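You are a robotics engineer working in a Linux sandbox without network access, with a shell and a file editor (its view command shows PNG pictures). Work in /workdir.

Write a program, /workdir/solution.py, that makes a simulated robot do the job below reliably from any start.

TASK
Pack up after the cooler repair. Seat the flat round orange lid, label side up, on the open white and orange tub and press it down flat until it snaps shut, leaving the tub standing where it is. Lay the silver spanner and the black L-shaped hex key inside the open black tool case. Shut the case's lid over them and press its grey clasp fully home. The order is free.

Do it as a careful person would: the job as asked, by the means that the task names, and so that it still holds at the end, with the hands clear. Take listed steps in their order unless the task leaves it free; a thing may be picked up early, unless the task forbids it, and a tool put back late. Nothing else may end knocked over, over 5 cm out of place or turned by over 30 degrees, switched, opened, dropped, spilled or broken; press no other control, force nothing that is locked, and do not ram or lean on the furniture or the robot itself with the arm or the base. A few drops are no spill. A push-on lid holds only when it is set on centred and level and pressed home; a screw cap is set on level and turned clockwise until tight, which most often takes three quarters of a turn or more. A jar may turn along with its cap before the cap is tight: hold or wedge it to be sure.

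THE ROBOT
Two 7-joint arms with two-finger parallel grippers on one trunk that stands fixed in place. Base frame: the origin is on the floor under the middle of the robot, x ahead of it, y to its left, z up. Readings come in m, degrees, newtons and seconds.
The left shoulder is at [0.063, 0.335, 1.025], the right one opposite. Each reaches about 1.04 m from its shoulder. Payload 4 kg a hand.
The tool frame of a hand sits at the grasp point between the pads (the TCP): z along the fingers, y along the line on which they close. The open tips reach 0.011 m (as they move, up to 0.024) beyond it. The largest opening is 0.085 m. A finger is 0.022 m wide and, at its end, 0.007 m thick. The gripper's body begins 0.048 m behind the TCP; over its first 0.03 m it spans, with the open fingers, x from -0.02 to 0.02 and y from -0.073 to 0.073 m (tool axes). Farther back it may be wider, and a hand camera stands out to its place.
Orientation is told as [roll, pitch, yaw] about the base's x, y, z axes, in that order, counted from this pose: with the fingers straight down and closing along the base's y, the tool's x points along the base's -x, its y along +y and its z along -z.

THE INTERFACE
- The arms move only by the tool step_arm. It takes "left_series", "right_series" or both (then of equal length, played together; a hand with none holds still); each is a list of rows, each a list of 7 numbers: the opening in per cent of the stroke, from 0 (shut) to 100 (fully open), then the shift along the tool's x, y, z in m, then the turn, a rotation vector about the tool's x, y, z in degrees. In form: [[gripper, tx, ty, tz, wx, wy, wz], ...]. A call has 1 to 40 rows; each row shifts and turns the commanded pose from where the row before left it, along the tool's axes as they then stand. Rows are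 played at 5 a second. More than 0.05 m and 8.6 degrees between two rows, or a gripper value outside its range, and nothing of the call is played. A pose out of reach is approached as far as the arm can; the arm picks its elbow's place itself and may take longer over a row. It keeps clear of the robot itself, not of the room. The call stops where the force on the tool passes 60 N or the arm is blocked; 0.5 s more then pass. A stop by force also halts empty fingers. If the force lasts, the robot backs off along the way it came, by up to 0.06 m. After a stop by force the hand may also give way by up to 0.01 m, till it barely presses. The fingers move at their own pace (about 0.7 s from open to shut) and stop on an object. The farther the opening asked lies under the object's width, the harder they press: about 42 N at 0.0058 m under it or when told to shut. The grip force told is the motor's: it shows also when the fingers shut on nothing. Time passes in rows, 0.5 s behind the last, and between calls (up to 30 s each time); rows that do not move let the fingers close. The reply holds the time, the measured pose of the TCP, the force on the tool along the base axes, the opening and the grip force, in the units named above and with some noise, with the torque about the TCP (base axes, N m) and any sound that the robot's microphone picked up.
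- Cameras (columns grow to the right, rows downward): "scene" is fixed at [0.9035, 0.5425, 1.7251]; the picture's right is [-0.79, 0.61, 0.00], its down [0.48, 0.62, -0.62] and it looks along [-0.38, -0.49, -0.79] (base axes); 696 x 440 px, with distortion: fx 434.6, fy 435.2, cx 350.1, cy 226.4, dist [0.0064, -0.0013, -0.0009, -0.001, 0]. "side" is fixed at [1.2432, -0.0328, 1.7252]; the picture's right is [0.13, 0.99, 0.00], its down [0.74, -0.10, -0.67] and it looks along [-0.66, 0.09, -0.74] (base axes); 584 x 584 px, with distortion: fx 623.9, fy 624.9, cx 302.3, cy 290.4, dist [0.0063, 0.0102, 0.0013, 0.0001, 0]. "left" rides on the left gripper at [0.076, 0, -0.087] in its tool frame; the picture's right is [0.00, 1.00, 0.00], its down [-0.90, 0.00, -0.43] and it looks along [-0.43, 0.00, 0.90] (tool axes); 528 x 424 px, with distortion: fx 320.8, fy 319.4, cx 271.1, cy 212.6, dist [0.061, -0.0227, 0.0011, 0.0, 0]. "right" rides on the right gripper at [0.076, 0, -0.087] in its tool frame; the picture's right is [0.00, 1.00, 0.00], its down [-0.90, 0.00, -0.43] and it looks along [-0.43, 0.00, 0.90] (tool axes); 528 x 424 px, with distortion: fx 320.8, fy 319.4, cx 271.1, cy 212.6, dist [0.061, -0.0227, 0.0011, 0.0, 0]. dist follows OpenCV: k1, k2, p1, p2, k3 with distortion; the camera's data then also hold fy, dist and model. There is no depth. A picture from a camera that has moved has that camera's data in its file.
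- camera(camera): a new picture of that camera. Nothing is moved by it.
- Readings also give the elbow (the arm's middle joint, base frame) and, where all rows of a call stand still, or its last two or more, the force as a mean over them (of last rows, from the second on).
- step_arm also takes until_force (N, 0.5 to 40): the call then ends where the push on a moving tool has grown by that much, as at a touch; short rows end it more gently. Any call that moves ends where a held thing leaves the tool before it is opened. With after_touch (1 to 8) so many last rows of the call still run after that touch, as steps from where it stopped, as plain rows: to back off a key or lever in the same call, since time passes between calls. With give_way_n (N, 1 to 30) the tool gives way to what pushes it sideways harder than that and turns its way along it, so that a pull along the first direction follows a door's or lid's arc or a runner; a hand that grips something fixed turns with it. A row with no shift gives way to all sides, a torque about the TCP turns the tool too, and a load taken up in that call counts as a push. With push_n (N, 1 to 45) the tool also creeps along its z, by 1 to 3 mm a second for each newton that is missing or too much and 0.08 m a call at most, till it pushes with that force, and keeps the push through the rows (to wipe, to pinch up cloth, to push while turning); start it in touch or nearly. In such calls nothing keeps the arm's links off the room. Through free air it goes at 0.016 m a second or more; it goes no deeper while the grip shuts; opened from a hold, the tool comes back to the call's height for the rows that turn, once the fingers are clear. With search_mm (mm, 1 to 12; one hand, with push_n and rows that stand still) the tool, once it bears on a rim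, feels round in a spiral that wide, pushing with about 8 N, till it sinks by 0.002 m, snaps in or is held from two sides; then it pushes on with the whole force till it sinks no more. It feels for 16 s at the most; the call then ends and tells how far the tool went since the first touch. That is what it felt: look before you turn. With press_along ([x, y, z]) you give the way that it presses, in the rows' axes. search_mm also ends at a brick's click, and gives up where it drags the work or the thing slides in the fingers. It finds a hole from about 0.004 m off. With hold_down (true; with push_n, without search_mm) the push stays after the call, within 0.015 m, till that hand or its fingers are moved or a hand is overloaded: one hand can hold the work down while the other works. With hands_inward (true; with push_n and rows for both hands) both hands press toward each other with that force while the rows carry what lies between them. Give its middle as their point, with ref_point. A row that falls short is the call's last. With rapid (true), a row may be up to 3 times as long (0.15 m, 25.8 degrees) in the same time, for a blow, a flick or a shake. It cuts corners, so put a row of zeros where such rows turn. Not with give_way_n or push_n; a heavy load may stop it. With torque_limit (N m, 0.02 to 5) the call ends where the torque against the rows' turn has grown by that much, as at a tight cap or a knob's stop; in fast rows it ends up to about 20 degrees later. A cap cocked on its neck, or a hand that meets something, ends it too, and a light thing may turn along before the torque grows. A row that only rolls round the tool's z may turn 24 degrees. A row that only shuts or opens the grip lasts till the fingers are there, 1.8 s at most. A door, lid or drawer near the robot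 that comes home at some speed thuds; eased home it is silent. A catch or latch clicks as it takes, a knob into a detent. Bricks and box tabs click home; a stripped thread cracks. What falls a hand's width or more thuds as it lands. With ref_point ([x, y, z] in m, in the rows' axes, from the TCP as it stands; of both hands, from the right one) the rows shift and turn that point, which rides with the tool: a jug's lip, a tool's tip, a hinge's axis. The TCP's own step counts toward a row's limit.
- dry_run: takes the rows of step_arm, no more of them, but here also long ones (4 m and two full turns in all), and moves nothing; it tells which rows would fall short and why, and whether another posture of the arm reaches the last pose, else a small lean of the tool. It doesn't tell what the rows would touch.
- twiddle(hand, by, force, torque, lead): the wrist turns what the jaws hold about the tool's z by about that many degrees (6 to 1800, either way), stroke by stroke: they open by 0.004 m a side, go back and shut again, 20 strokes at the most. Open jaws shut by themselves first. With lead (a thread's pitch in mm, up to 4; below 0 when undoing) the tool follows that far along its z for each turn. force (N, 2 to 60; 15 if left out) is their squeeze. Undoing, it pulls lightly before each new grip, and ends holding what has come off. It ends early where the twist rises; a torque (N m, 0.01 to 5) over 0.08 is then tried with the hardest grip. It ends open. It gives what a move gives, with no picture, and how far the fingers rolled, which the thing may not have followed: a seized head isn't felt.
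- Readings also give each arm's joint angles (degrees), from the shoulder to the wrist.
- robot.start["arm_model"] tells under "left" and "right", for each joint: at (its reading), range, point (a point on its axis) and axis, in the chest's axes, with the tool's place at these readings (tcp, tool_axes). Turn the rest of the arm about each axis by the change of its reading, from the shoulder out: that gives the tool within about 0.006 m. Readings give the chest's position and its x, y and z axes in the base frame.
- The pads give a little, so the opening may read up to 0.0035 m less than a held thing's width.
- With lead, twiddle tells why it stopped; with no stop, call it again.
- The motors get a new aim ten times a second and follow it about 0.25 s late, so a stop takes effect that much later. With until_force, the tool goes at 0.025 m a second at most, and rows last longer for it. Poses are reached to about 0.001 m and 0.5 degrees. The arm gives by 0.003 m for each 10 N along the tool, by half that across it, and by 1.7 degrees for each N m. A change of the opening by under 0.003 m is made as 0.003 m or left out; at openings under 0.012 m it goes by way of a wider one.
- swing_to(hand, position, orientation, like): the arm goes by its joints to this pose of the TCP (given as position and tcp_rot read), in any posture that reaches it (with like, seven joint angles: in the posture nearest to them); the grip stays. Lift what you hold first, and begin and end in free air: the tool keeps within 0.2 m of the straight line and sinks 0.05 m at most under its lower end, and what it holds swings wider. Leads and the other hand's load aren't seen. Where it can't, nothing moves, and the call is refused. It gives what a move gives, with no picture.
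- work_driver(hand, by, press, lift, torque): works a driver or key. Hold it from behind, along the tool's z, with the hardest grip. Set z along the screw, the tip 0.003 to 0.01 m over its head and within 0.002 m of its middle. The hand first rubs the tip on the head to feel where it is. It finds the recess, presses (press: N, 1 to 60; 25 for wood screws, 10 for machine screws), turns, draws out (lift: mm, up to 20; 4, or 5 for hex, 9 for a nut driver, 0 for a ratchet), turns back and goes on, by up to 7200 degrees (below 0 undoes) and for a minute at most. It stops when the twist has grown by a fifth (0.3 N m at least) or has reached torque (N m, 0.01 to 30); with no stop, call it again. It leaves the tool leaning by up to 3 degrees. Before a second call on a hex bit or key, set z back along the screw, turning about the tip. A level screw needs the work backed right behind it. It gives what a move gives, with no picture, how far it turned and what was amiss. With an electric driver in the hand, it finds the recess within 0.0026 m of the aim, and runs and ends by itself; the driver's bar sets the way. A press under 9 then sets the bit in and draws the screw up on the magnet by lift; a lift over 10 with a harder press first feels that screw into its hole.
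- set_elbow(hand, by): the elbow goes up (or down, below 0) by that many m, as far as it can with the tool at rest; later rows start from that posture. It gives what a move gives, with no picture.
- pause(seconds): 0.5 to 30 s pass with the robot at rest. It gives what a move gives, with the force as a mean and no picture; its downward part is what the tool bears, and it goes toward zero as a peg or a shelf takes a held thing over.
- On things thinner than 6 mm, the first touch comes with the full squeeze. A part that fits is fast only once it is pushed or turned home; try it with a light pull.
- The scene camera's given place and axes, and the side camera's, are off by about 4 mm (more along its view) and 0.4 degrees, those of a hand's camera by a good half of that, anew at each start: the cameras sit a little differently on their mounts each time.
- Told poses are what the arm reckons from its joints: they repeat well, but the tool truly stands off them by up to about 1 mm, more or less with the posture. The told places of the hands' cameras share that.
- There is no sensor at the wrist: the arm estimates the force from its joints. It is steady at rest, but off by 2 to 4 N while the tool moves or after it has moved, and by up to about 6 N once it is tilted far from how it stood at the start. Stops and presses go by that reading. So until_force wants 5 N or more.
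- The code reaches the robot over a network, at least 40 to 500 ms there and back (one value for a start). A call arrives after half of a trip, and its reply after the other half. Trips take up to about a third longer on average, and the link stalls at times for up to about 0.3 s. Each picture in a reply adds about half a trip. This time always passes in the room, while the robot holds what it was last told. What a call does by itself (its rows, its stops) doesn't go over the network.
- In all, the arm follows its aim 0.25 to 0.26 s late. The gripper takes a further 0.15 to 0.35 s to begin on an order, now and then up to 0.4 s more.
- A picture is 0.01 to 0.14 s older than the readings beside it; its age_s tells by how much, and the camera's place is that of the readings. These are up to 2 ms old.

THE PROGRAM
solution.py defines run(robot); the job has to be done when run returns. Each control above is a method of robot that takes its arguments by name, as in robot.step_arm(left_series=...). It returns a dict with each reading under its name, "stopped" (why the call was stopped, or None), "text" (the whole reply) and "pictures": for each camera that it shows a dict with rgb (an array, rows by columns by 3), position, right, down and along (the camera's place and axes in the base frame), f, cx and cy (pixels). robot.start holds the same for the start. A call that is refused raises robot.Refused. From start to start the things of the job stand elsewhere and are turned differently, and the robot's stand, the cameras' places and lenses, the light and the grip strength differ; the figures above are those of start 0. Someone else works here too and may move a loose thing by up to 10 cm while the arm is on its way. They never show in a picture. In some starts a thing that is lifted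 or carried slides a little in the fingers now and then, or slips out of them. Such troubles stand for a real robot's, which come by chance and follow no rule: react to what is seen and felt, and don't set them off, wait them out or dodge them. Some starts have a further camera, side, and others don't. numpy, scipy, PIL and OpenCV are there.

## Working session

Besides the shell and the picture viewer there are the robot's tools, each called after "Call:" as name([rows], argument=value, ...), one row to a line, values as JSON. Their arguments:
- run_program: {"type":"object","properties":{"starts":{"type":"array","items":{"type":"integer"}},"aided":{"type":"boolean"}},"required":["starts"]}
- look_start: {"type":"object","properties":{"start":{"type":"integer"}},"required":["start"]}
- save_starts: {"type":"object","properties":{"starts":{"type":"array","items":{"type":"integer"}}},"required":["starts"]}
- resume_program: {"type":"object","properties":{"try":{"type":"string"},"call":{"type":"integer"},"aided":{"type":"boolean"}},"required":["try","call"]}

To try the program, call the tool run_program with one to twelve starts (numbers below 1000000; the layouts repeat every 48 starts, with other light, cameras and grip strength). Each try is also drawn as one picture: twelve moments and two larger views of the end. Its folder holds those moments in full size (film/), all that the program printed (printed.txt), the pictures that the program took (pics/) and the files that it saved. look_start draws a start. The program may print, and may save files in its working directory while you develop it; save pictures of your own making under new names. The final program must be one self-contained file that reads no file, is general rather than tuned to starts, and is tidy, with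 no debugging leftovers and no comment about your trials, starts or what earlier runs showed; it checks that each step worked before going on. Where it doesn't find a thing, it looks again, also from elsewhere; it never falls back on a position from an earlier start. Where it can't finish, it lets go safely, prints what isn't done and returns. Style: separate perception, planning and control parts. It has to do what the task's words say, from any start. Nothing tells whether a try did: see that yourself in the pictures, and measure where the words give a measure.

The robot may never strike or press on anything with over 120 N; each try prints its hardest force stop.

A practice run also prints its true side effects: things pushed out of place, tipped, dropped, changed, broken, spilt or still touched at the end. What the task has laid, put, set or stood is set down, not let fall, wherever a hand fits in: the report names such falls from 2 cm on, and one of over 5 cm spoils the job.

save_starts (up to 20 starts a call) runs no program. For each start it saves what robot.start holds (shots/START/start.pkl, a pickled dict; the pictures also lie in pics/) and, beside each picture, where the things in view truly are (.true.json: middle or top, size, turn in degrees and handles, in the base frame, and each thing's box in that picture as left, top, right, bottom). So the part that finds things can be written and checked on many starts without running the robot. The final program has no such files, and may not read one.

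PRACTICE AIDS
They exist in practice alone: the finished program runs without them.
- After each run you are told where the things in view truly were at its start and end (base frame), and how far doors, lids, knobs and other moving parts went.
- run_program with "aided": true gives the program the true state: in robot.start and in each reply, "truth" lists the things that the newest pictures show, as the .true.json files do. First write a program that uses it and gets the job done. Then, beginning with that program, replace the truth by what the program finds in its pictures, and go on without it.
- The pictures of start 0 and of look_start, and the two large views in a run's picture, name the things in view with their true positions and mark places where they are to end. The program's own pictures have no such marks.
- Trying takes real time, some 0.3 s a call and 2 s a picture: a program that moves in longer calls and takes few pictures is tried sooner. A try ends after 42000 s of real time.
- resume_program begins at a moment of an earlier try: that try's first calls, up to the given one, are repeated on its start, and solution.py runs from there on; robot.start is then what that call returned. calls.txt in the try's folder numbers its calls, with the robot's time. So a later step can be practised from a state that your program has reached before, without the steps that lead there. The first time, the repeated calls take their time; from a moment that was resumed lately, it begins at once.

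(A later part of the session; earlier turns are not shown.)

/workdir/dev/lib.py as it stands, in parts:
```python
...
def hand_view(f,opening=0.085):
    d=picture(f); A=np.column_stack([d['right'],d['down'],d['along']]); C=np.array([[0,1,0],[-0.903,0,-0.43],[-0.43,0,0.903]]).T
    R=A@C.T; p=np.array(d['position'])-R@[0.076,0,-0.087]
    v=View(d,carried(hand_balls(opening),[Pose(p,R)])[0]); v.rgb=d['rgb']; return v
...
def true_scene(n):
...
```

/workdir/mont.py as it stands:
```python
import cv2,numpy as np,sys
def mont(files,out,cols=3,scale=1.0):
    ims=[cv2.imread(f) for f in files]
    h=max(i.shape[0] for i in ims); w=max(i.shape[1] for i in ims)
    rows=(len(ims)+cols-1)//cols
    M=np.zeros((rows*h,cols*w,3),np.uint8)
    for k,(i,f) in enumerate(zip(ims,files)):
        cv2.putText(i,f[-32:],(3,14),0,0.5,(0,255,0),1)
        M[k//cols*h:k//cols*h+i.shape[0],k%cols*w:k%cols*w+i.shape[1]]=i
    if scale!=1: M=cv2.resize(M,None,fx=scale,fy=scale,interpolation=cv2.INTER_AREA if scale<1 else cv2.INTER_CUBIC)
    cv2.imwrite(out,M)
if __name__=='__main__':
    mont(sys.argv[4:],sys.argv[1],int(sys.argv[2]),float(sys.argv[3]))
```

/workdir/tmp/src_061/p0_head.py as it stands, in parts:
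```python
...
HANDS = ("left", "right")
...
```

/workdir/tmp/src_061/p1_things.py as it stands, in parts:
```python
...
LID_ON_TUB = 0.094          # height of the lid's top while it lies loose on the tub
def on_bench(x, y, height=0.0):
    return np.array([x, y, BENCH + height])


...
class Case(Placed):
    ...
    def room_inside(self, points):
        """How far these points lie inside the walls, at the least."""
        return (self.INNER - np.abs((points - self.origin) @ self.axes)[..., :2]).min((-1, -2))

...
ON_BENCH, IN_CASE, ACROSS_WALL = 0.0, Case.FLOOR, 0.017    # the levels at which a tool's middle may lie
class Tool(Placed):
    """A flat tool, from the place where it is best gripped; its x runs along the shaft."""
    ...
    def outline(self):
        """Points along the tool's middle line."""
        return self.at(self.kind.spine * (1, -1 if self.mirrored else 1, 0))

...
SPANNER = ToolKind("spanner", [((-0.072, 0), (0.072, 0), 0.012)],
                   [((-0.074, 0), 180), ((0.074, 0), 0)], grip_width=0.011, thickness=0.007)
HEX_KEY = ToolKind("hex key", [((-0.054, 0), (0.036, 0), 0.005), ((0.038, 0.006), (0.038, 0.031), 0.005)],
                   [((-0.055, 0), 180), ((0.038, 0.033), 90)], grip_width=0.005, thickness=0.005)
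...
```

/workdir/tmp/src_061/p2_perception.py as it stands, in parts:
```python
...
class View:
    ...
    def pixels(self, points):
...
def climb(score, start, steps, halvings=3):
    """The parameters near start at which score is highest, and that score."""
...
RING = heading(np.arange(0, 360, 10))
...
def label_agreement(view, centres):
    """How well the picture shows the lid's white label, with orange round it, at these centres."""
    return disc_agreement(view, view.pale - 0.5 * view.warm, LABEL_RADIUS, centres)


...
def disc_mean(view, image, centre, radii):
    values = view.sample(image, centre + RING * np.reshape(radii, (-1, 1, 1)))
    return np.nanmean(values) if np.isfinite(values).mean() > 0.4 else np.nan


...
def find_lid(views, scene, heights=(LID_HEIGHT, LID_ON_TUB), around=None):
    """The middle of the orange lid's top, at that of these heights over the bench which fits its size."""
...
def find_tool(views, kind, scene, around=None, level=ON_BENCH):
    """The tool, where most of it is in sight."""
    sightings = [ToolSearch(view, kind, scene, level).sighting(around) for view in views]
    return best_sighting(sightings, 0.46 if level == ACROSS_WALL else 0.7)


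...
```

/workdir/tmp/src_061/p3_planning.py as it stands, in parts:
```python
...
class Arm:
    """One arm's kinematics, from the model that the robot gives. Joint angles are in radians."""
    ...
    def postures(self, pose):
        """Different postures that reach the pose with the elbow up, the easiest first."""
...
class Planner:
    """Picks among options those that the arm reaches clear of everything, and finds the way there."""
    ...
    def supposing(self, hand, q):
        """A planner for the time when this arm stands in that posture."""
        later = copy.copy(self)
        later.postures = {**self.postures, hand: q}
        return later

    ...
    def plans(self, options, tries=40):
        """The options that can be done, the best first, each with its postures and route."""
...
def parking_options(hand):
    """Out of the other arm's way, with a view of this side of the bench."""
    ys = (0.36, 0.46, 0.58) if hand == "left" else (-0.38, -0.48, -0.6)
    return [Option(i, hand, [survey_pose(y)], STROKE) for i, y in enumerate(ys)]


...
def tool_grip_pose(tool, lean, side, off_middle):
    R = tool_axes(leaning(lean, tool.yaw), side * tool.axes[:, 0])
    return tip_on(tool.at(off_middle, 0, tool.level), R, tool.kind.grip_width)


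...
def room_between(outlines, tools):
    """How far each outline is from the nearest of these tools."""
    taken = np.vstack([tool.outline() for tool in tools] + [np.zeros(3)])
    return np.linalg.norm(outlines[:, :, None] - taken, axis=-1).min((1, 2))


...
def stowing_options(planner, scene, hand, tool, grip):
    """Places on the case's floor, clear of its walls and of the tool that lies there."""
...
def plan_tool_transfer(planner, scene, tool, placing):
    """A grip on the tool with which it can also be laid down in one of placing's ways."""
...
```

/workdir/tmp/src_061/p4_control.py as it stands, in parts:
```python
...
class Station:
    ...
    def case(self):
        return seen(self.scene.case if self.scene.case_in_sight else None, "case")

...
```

View /workdir/tmp/m1.png

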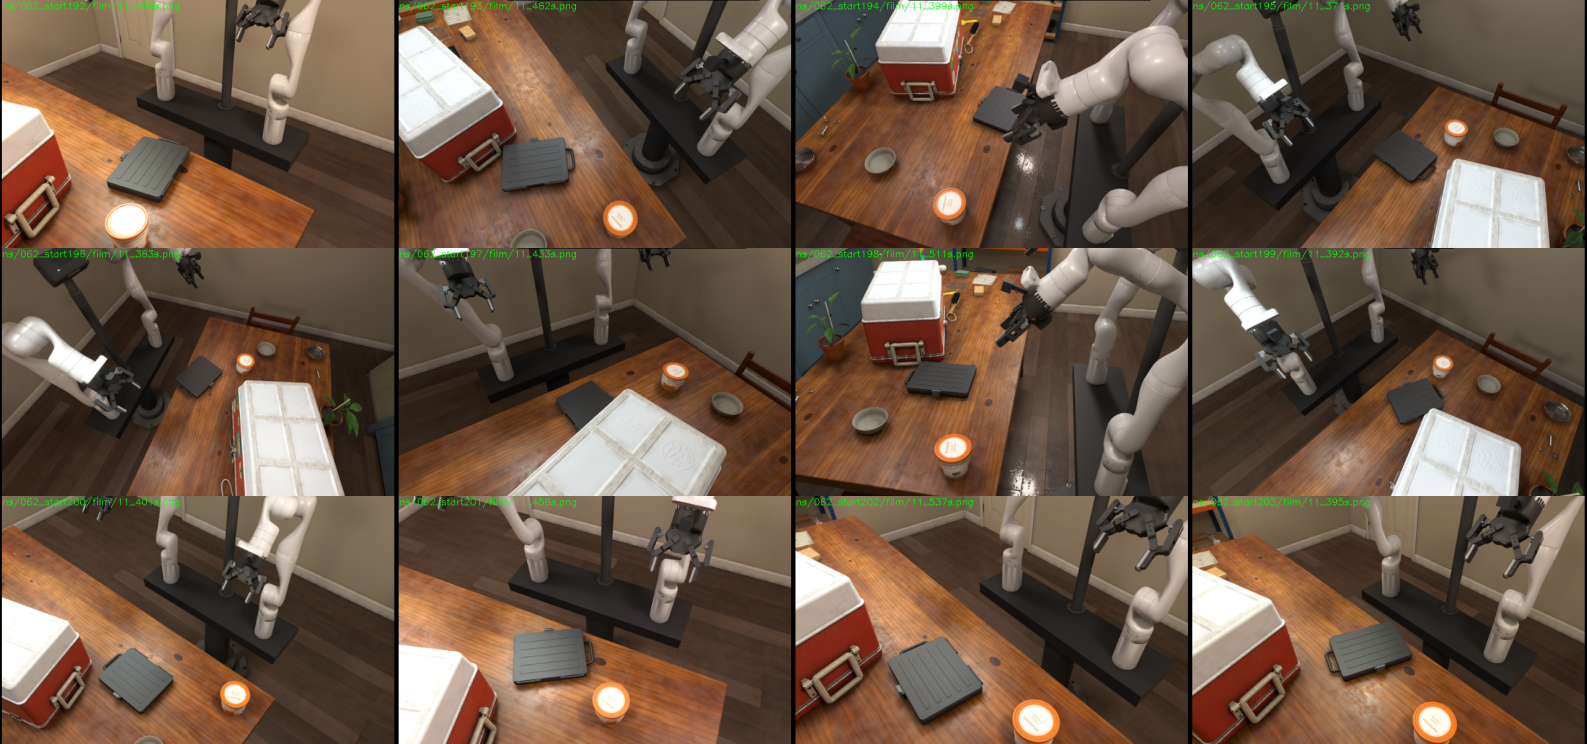

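```bash
cd /workdir/runs/062_start195/pics; python3 /workdir/mont.py /workdir/tmp/m1.png 3 0.9 045_right.png 081_right.png 084_left.png; cd /workdir; grep -n "def stowing_options" -B42 -A32 src/p3*.py
```

```text
490-def tool_place_options(planner, scene, hand, tool, grip, places, level, costs_of):
491-    """Ways to carry the lifted tool to one of the places, whose level is given, and to lay it flat there."""
492-    arm, other_arm = planner.arms[hand], planner.other_arm(hand)
493-    now = arm.forward(planner.postures[hand])[0]
494-    lifted = shifted(now, (lifted_tool(tool, grip).p[2] - now.p[2]) * UP)
495-    drawn_in = shifted(lifted, 0.07 * heading(yaw_of(arm.shoulder - now.p)))
496-    holding = dict(opening=tool_opening(tool.kind), touches=("bench", "case", "case handle", "clasp"),
497-                   load=tool_load(tool, grip), begun=True)
498-    for spin in range(0, 360, 15):
499-        R = yawed(spin) @ grip.R
500-        angle = wrapped(yaw_of(R[:, 1]) - yaw_of(now.R[:, 1]))
501-        poses = [Pose(p, R) for p in places + yawed(spin) @ (grip.p - tool.origin) + (level - tool.level) * UP]
502-        stretch = arm.stretch(poses)
503-        outlines = places[:, None] + (tool.outline() - tool.origin) @ yawed(spin).T
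504-        costs = costs_of(outlines, tool.yaw + spin) + 15 * np.maximum(stretch - 0.68, 0) + abs(angle) / 400
505-        likely = [i for i in np.argsort(costs) if np.isfinite(costs[i]) and stretch[i] < planner.LONGEST - 0.01][:60]
506-        if not likely:
507-            continue
508-        rooms = planner.hand_gaps(Option(0, hand, [], **holding), [poses[i] for i in likely], other_arm).min(0)
509-        for _, i in sorted(zip(costs[likely] + planner.crowding(rooms), likely))[:min(2, sum(rooms > 0))]:
510-            over = shifted(poses[i], (CARRY_HEIGHT - level) * UP)
511-            for start in (lifted, drawn_in):
512-                for corners in carrying_ways(scene.case, start, over):
513-                    way = [now, *turning_along(np.array(corners), yawed(-angle) @ R, angle)]
514-                    yield Option(costs[i] + fall_risk(scene.bench, np.array([now.p, *corners])), hand,
515-                                 [*way, poses[i], over, backed_off(over, 0.08)], laid=tool.put(places[i], spin),
516-                                 **holding)
517-
518-
519-def room_between(outlines, tools):
520-    """How far each outline is from the nearest of these tools."""
521-    taken = np.vstack([tool.outline() for tool in tools] + [np.zeros(3)])
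522-    return np.linalg.norm(outlines[:, :, None] - taken, axis=-1).min((1, 2))
523-
524-
525-def room_on_bench(outlines, scene, kind):
526-    """How far each outline of this kind of tool is from the bench's edge and from all that is on the bench."""
527-    rooms = [block.distance(outlines).min(1) for block in scene.standing() + scene.clutter]
528-    others = [other for other in scene.tools.values() if other.kind is not kind]
529-    return np.min([*rooms, room_between(outlines, others), scene.bench.depth(outlines).min(1)], axis=0)
530-
531-
532:def stowing_options(planner, scene, hand, tool, grip):
533-    """Places on the case's floor, clear of its walls and of the tool that lies there."""
534-    case, stowed = scene.case, scene.stowed.values()
535-    spots = np.array(list(itertools.product(np.linspace(-0.06, 0.06, 9), np.linspace(-0.09, 0.09, 13), [0])))
536-    places = case.at(spots)
537-
538-    def costs_of(outlines, _):
539-        to_walls, to_tools = case.room_inside(outlines), room_between(outlines, stowed)
540-        costs = (30 * np.maximum(0.04 - to_walls, 0) + 20 * np.maximum(0.055 - to_tools, 0) + 2 * (to_tools < 0.032)
541-                 + 6 * np.maximum(0.02 - spots[:, 0], 0) + 4 * np.maximum(0.16 - scene.bench.depth(places), 0)
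542-                 + (0 if stowed else 4 * np.maximum(0.045 - np.abs(spots[:, 1]), 0)))
543-        return np.where(to_walls < 0.018, np.inf, costs)
544-
545-    return tool_place_options(planner, scene, hand, tool, grip, places, Case.FLOOR, costs_of)
546-
547-
548-def relay_options(planner, scene, hand, tool, grip):
549-    """Free places on the bench from which the hand nearer to the case can take the tool."""
550-    shoulder = min((arm.shoulder for arm in planner.arms.values()), key=lambda p: level_gap(p, scene.case.origin))
551-    places = work_area(0.0, 0.03).reshape(-1, 3)
552-    places = places[np.linalg.norm((places - shoulder)[:, :2], axis=1) < 0.66]
553-    away = (places - shoulder)[:, :2]
554-
555-    def costs_of(outlines, yaw):
556-        room = room_on_bench(outlines, scene, tool.kind)
557-        costs = (20 * np.maximum(0.06 - room, 0) + 5 * np.maximum(np.linalg.norm(away, axis=1) - 0.52, 0)
558-                 + np.abs(wrapped(yaw - yaw_of(away.T), 180)) / 90)
559-        return np.where(room < 0.03, np.inf, costs)
560-
561-    return tool_place_options(planner, scene, hand, tool, grip, places, 0.0, costs_of)
562-
563-
564-def plan_tool_transfer(planner, scene, tool, placing):
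```

View /workdir/tmp/m1.png

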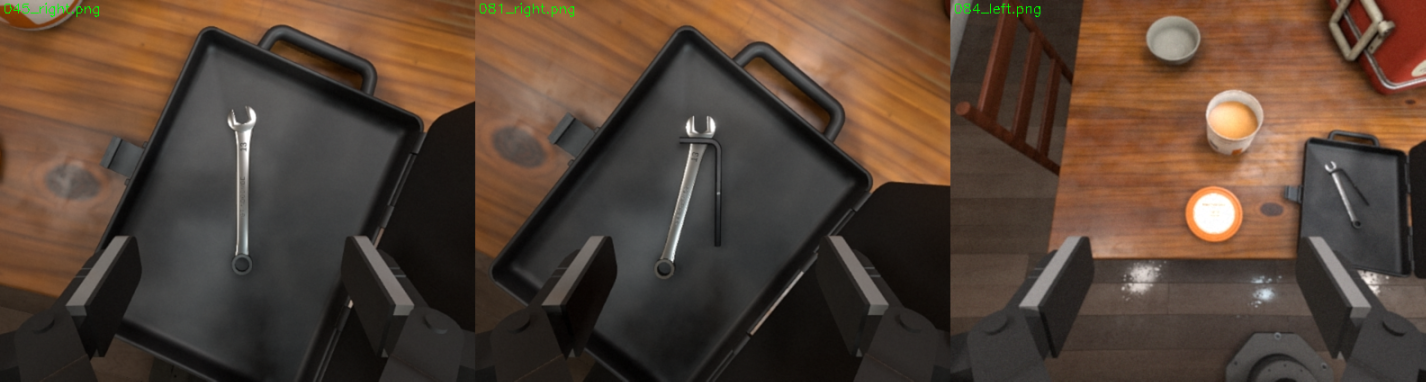

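```bash
cd /workdir && sed -n 564,590p src/p3*.py; cat > dev/t_195.py <<'E'
exec(open('/workdir/dev/lib.py').read())
warnings.simplefilter('ignore')
st,sc=true_scene(3)
P='/workdir/runs/062_start195/pics/'
v=hand_view(P+'045_right.png')
sp=find_tool([v],SPANNER,sc,on_bench(0.612,0.053),IN_CASE); print(sp and (sp.origin,sp.yaw))
sc.stowed[SPANNER]=Tool(SPANNER,0.612,0.053,15,level=IN_CASE); del sc.tools[SPANNER]
arms={h:Arm(st,h) for h in HANDS}
Q={h:arms[h].postures(parking_options(h)[0].poses[0])[0] for h in HANDS}
for doubt in(False,True):
    sc.case.opening_in_doubt=doubt
    pl=Planner(arms,sc,Q); tool=sc.tools[HEX_KEY]
    plan=plan_tool_transfer(pl,sc,tool,stowing_options); print(plan.hand,plan.cost,plan.lean,plan.side)
    later=pl.supposing(plan.hand,plan.postures[-1]); grip=tool_grip_pose(tool,plan.lean,plan.side,plan.off_middle)
    for o in itertools.islice(later.plans(stowing_options(later,sc,plan.hand,tool,grip)),8):
        print('  ',round(float(o.cost),2),o.laid.origin[:2].round(3),round(o.laid.yaw),room_between(o.laid.outline()[None],sc.stowed.values()).round(3),sc.case.room_inside(o.laid.outline()).round(3))
E
python3 dev/t_195.py
```

```text
def plan_tool_transfer(planner, scene, tool, placing):
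    """A grip on the tool with which it can also be laid down in one of placing's ways."""
    def places(option, planner):
        return placing(planner, scene, option.hand, tool, option.poses[1])

    def reaches_places(option):
        return planner.within_reach(option) and next(places(option, planner), None) is not None

    found = []
    for grip in itertools.islice(planner.plans(filter(reaches_places, tool_grip_options(tool, scene))), 16):
        if found and (grip.cost + 0.9 > min(found)[0] or len(found) > 3 and min(found)[0] < 4):
            break
        later = planner.supposing(grip.hand, grip.postures[-1])
        place = later.best(places(grip, later))
        if place:
            found.append((grip.cost + place.cost, len(found), grip))
    return min(found)[2] if found else None


RAKE_OPENING = 0.04


def raking_options(planner, scene, tool):
    """The open finger tips come down behind the tool and draw it sideways toward the arm."""
    for hand, far, lean in itertools.product(HANDS, (0.09, 0.06, 0.035), (20, 30, 40, 48)):
        outward = tool.axes[:, 1] * np.sign(tool.axes[:, 1] @ (tool.origin - planner.arms[hand].shoulder))
        if room_on_bench(tool.outline()[None] - far * outward, scene, tool.kind) > 0.025:
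(array([0.61175, 0.0525 , 0.88   ]), np.float64(14.25))
right 0.5746622867363675 22 1
   5.51 [0.633 0.019] 358 [0.02] 0.038
   5.6 [0.633 0.019] 358 [0.02] 0.038
   5.6 [0.636 0.034] 28 [0.003] 0.042
   5.66 [0.633 0.019] 358 [0.02] 0.038
   5.69 [0.636 0.034] 28 [0.003] 0.042
   5.7 [0.636 0.034] 373 [0.003] 0.042
   5.73 [0.619 0.021] 358 [0.014] 0.053
   5.74 [0.621 0.036] 28 [0.003] 0.042
right 0.5746622867363675 22 1
   5.7 [0.636 0.034] 373 [0.003] 0.042
   5.78 [0.633 0.019] 358 [0.02] 0.038
   5.8 [0.621 0.036] 373 [0.005] 0.047
   6.0 [0.619 0.021] 358 [0.014] 0.053
   6.03 [0.639 0.048] 28 [0.003] 0.027
   6.12 [0.633 0.019] 358 [0.02] 0.038
   6.18 [0.633 0.019] 358 [0.02] 0.038
   6.3 [0.619 0.021] 358 [0.014] 0.053
```

```bash
cd /workdir/runs/062_start192/pics; F=$(ls *.png | grep -E "left|right" | sort -n | tail -12); echo $F; python3 /workdir/mont.py /workdir/tmp/m1.png 4 0.7 $F
```

```text
176_left.png 177_right.png 182_left.png 190_left.png 211_right.png 213_right.png 216_right.png 224_right.png 234_left.png 239_left.png 240_right.png 244_left.png
```

View /workdir/tmp/m1.png

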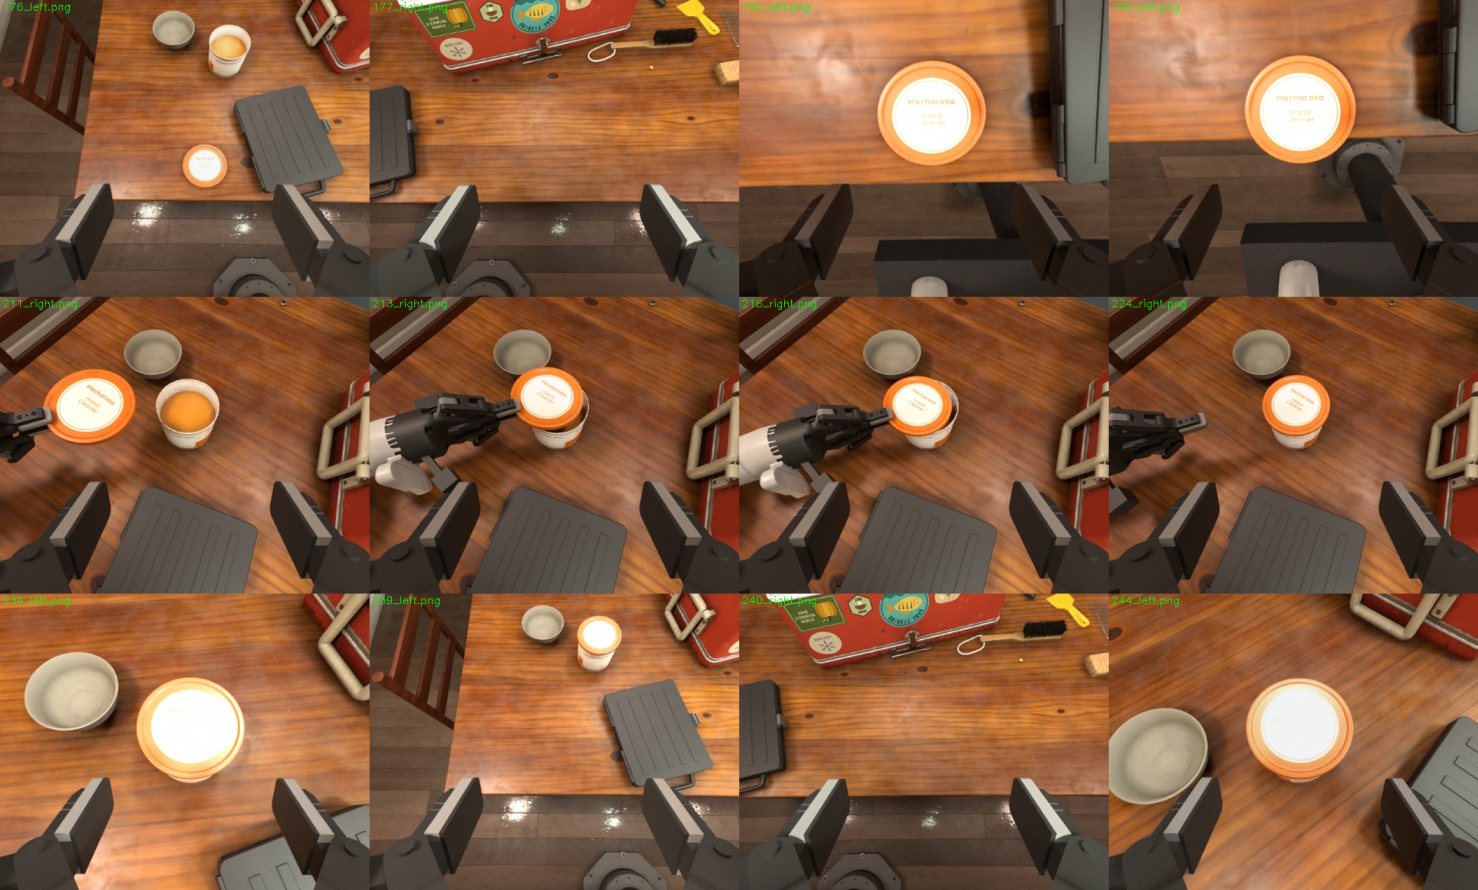

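```bash
cd /workdir && cat > dev/t_glare.py <<'E'
exec(open('/workdir/dev/lib.py').read())
warnings.simplefilter('ignore')
st,sc=true_scene(0)
P='/workdir/runs/062_start192/pics/'
for f in('224_right','234_left','239_left','244_left'):
    v=hand_view(P+f+'.png')
    c,q=climb(lambda p:label_agreement(v,on_bench(*p,LID_ON_TUB)),(0.891,0.255),(0.003,0.003),4); c=on_bench(*c,LID_ON_TUB)
    print(f,c.round(3),round(q,2),[round(float(x),2) for x in(disc_mean(v,v.pale,c,[0.02,0.03]),disc_mean(v,v.tint,c,[0.02,0.03]),disc_mean(v,v.warm,c,[0.047,0.052]),disc_mean(v,v.bright,c,[0.047,0.052]),disc_mean(v,v.pale,c,[0.047,0.052]))],find_lid([v],sc,[LID_ON_TUB],c))
    uv=v.pixels(c+RING[::6]*0.05).astype(int); print(v.rgb[uv[:,1],uv[:,0]].tolist())
E
python3 dev/t_glare.py; sed -n 1,30p dev/t_lid.py; ls tmp/*.pkl; ls -la tmp | head -40
```

```text
224_right [0.889 0.255 0.974] 0.97 [1.72, 0.11, 2.19, 1.87, 0.38] [0.8889375 0.255     0.974    ]
[[253, 142, 60], [252, 150, 80], [228, 108, 25], [245, 129, 44], [249, 134, 51], [254, 146, 61]]
234_left [0.889 0.256 0.974] 0.47 [1.36, 0.0, 0.82, 1.36, 0.83] None
[[255, 223, 151], [255, 218, 149], [246, 162, 75], [255, 200, 127], [255, 255, 237], [255, 255, 251]]
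239_left [0.894 0.253 0.974] 0.85 [1.38, 0.01, 0.92, 1.37, 0.79] [0.8938125 0.2533125 0.974    ]
[[255, 213, 142], [253, 205, 131], [255, 198, 122], [254, 222, 156], [255, 218, 147], [255, 216, 143]]
244_left [0.889 0.255 0.974] 0.63 [1.55, -0.01, 1.12, 1.51, 0.79] [0.889 0.255 0.974]
[[242, 230, 196], [245, 195, 144], [244, 161, 102], [246, 170, 110], [248, 189, 134], [243, 233, 199]]
exec(open('/workdir/dev/diag.py').read())
for n in map(int,sys.argv[1:]):
    sc,arms,Q=setup(n); Q={h:arms[h].postures(parking_options(h)[0].poses[0])[0] for h in HANDS}
    sc.case.opening=0; sc.lid_upturned=bool(os.environ.get("FLIP")); P=Planner(arms,sc,Q); t=time.time()
    goal=plan_lid_slide(P,sc)
    if goal is None: print(n,'no slide'); continue
    sc.lid=goal; P=Planner(arms,sc,Q); g=plan_lid_grip(P,sc,goal); pose=g.poses[1]; ih=label_in_hand(goal,sc.lid_upturned,pose)
    sc.lid=None; P=Planner(arms,sc,Q).supposing(g.hand,g.postures[-1]); pl=P.best(lid_place_options(g.hand,sc.tub,ih,g.poses[-1].R))
    P2=P.supposing(g.hand,pl.postures[0]); b=plan_watching(P2,pl,sc.tub); d=''
    if b:
        eye=b.poses[0].p+b.poses[0].R@CAMERA_PLACE; s=sc.tub-eye; d=f'far {np.linalg.norm(s):.2f} tilt {np.degrees(np.arccos(-unit(s)[2])):.0f} vs fingers {wrapped(yaw_of(s)-yaw_of(pl.poses[0].R[:,2])):.0f}'
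    print(n,g.hand,round(g.cost,1),'tub',sc.tub[:2].round(2),'swing' if pl.route is not None else 'straight',b and round(b.cost,2),d,f'{time.time()-t:.1f}s',flush=True)
tmp/caseset.pkl
tmp/incase.pkl
tmp/left.pkl
tmp/lidfeat.pkl
tmp/lidset.pkl
tmp/span.pkl
tmp/tools0.pkl
tmp/tools1.pkl
tmp/toolset.pkl
total 34536
drwxr-xr-x 12 agent agent     4096 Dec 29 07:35 .
drwxr-xr-x  9 agent agent     4096 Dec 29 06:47 ..
-rw-r--r--  1 agent agent      778 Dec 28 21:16 a.txt
-rw-r--r--  1 agent agent      725 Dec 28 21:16 b.txt
-rw-r--r--  1 agent agent   840516 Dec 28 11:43 c0scene.png
-rw-r--r--  1 agent agent      690 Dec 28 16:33 c1.txt
-rw-r--r--  1 agent agent   909445 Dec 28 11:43 c11scene.png
-rw-r--r--  1 agent agent   914782 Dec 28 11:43 c14scene.png
-rw-r--r--  1 agent agent   879909 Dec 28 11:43 c18scene.png
-rw-r--r--  1 agent agent      572 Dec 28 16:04 c2.txt
-rw-r--r--  1 agent agent     2105 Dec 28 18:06 c3.txt
-rw-r--r--  1 agent agent   863036 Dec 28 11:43 c32scene.png
-rw-r--r--  1 agent agent     2038 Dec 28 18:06 c4.txt
-rw-r--r--  1 agent agent   912270 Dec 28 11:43 c8scene.png
-rw-r--r--  1 agent agent  2504963 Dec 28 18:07 caseset.pkl
-rw-r--r--  1 agent agent      823 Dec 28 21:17 d1.py
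-rw-r--r--  1 agent agent      742 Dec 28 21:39 d2.py
-rw-r--r--  1 agent agent      485 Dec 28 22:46 d3.py
-rw-r--r--  1 agent agent      661 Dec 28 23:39 d4.py
-rw-r--r--  1 agent agent     1021 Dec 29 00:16 d5.py
-rw-r--r--  1 agent agent     1296 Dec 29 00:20 d6.py
-rw-r--r--  1 agent agent      291 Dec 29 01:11 d7.py
-rw-r--r--  1 agent agent      518 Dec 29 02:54 d8.py
-rw-r--r--  1 agent agent     6300 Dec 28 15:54 e1.py
-rw-r--r--  1 agent agent     3689 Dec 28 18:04 e10.py
-rw-r--r--  1 agent agent      741 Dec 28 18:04 e11.py
-rw-r--r--  1 agent agent    10022 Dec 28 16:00 e2.py
-rw-r--r--  1 agent agent     1167 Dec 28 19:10 e20.py
-rw-r--r--  1 agent agent     2249 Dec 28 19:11 e21.py
-rw-r--r--  1 agent agent     3978 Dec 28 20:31 e22.py
-rw-r--r--  1 agent agent     3258 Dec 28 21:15 e23.py
-rw-r--r--  1 agent agent     2256 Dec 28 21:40 e24.py
-rw-r--r--  1 agent agent     1141 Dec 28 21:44 e25.py
-rw-r--r--  1 agent agent     1036 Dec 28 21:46 e26.py
-rw-r--r--  1 agent agent     1478 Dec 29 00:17 e27.py
-rw-r--r--  1 agent agent     1969 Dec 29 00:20 e28.py
-rw-r--r--  1 agent agent     3561 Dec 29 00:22 e29.py
-rw-r--r--  1 agent agent     1212 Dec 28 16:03 e3.py
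-rw-r--r--  1 agent agent     3843 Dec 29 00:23 e30.py
```

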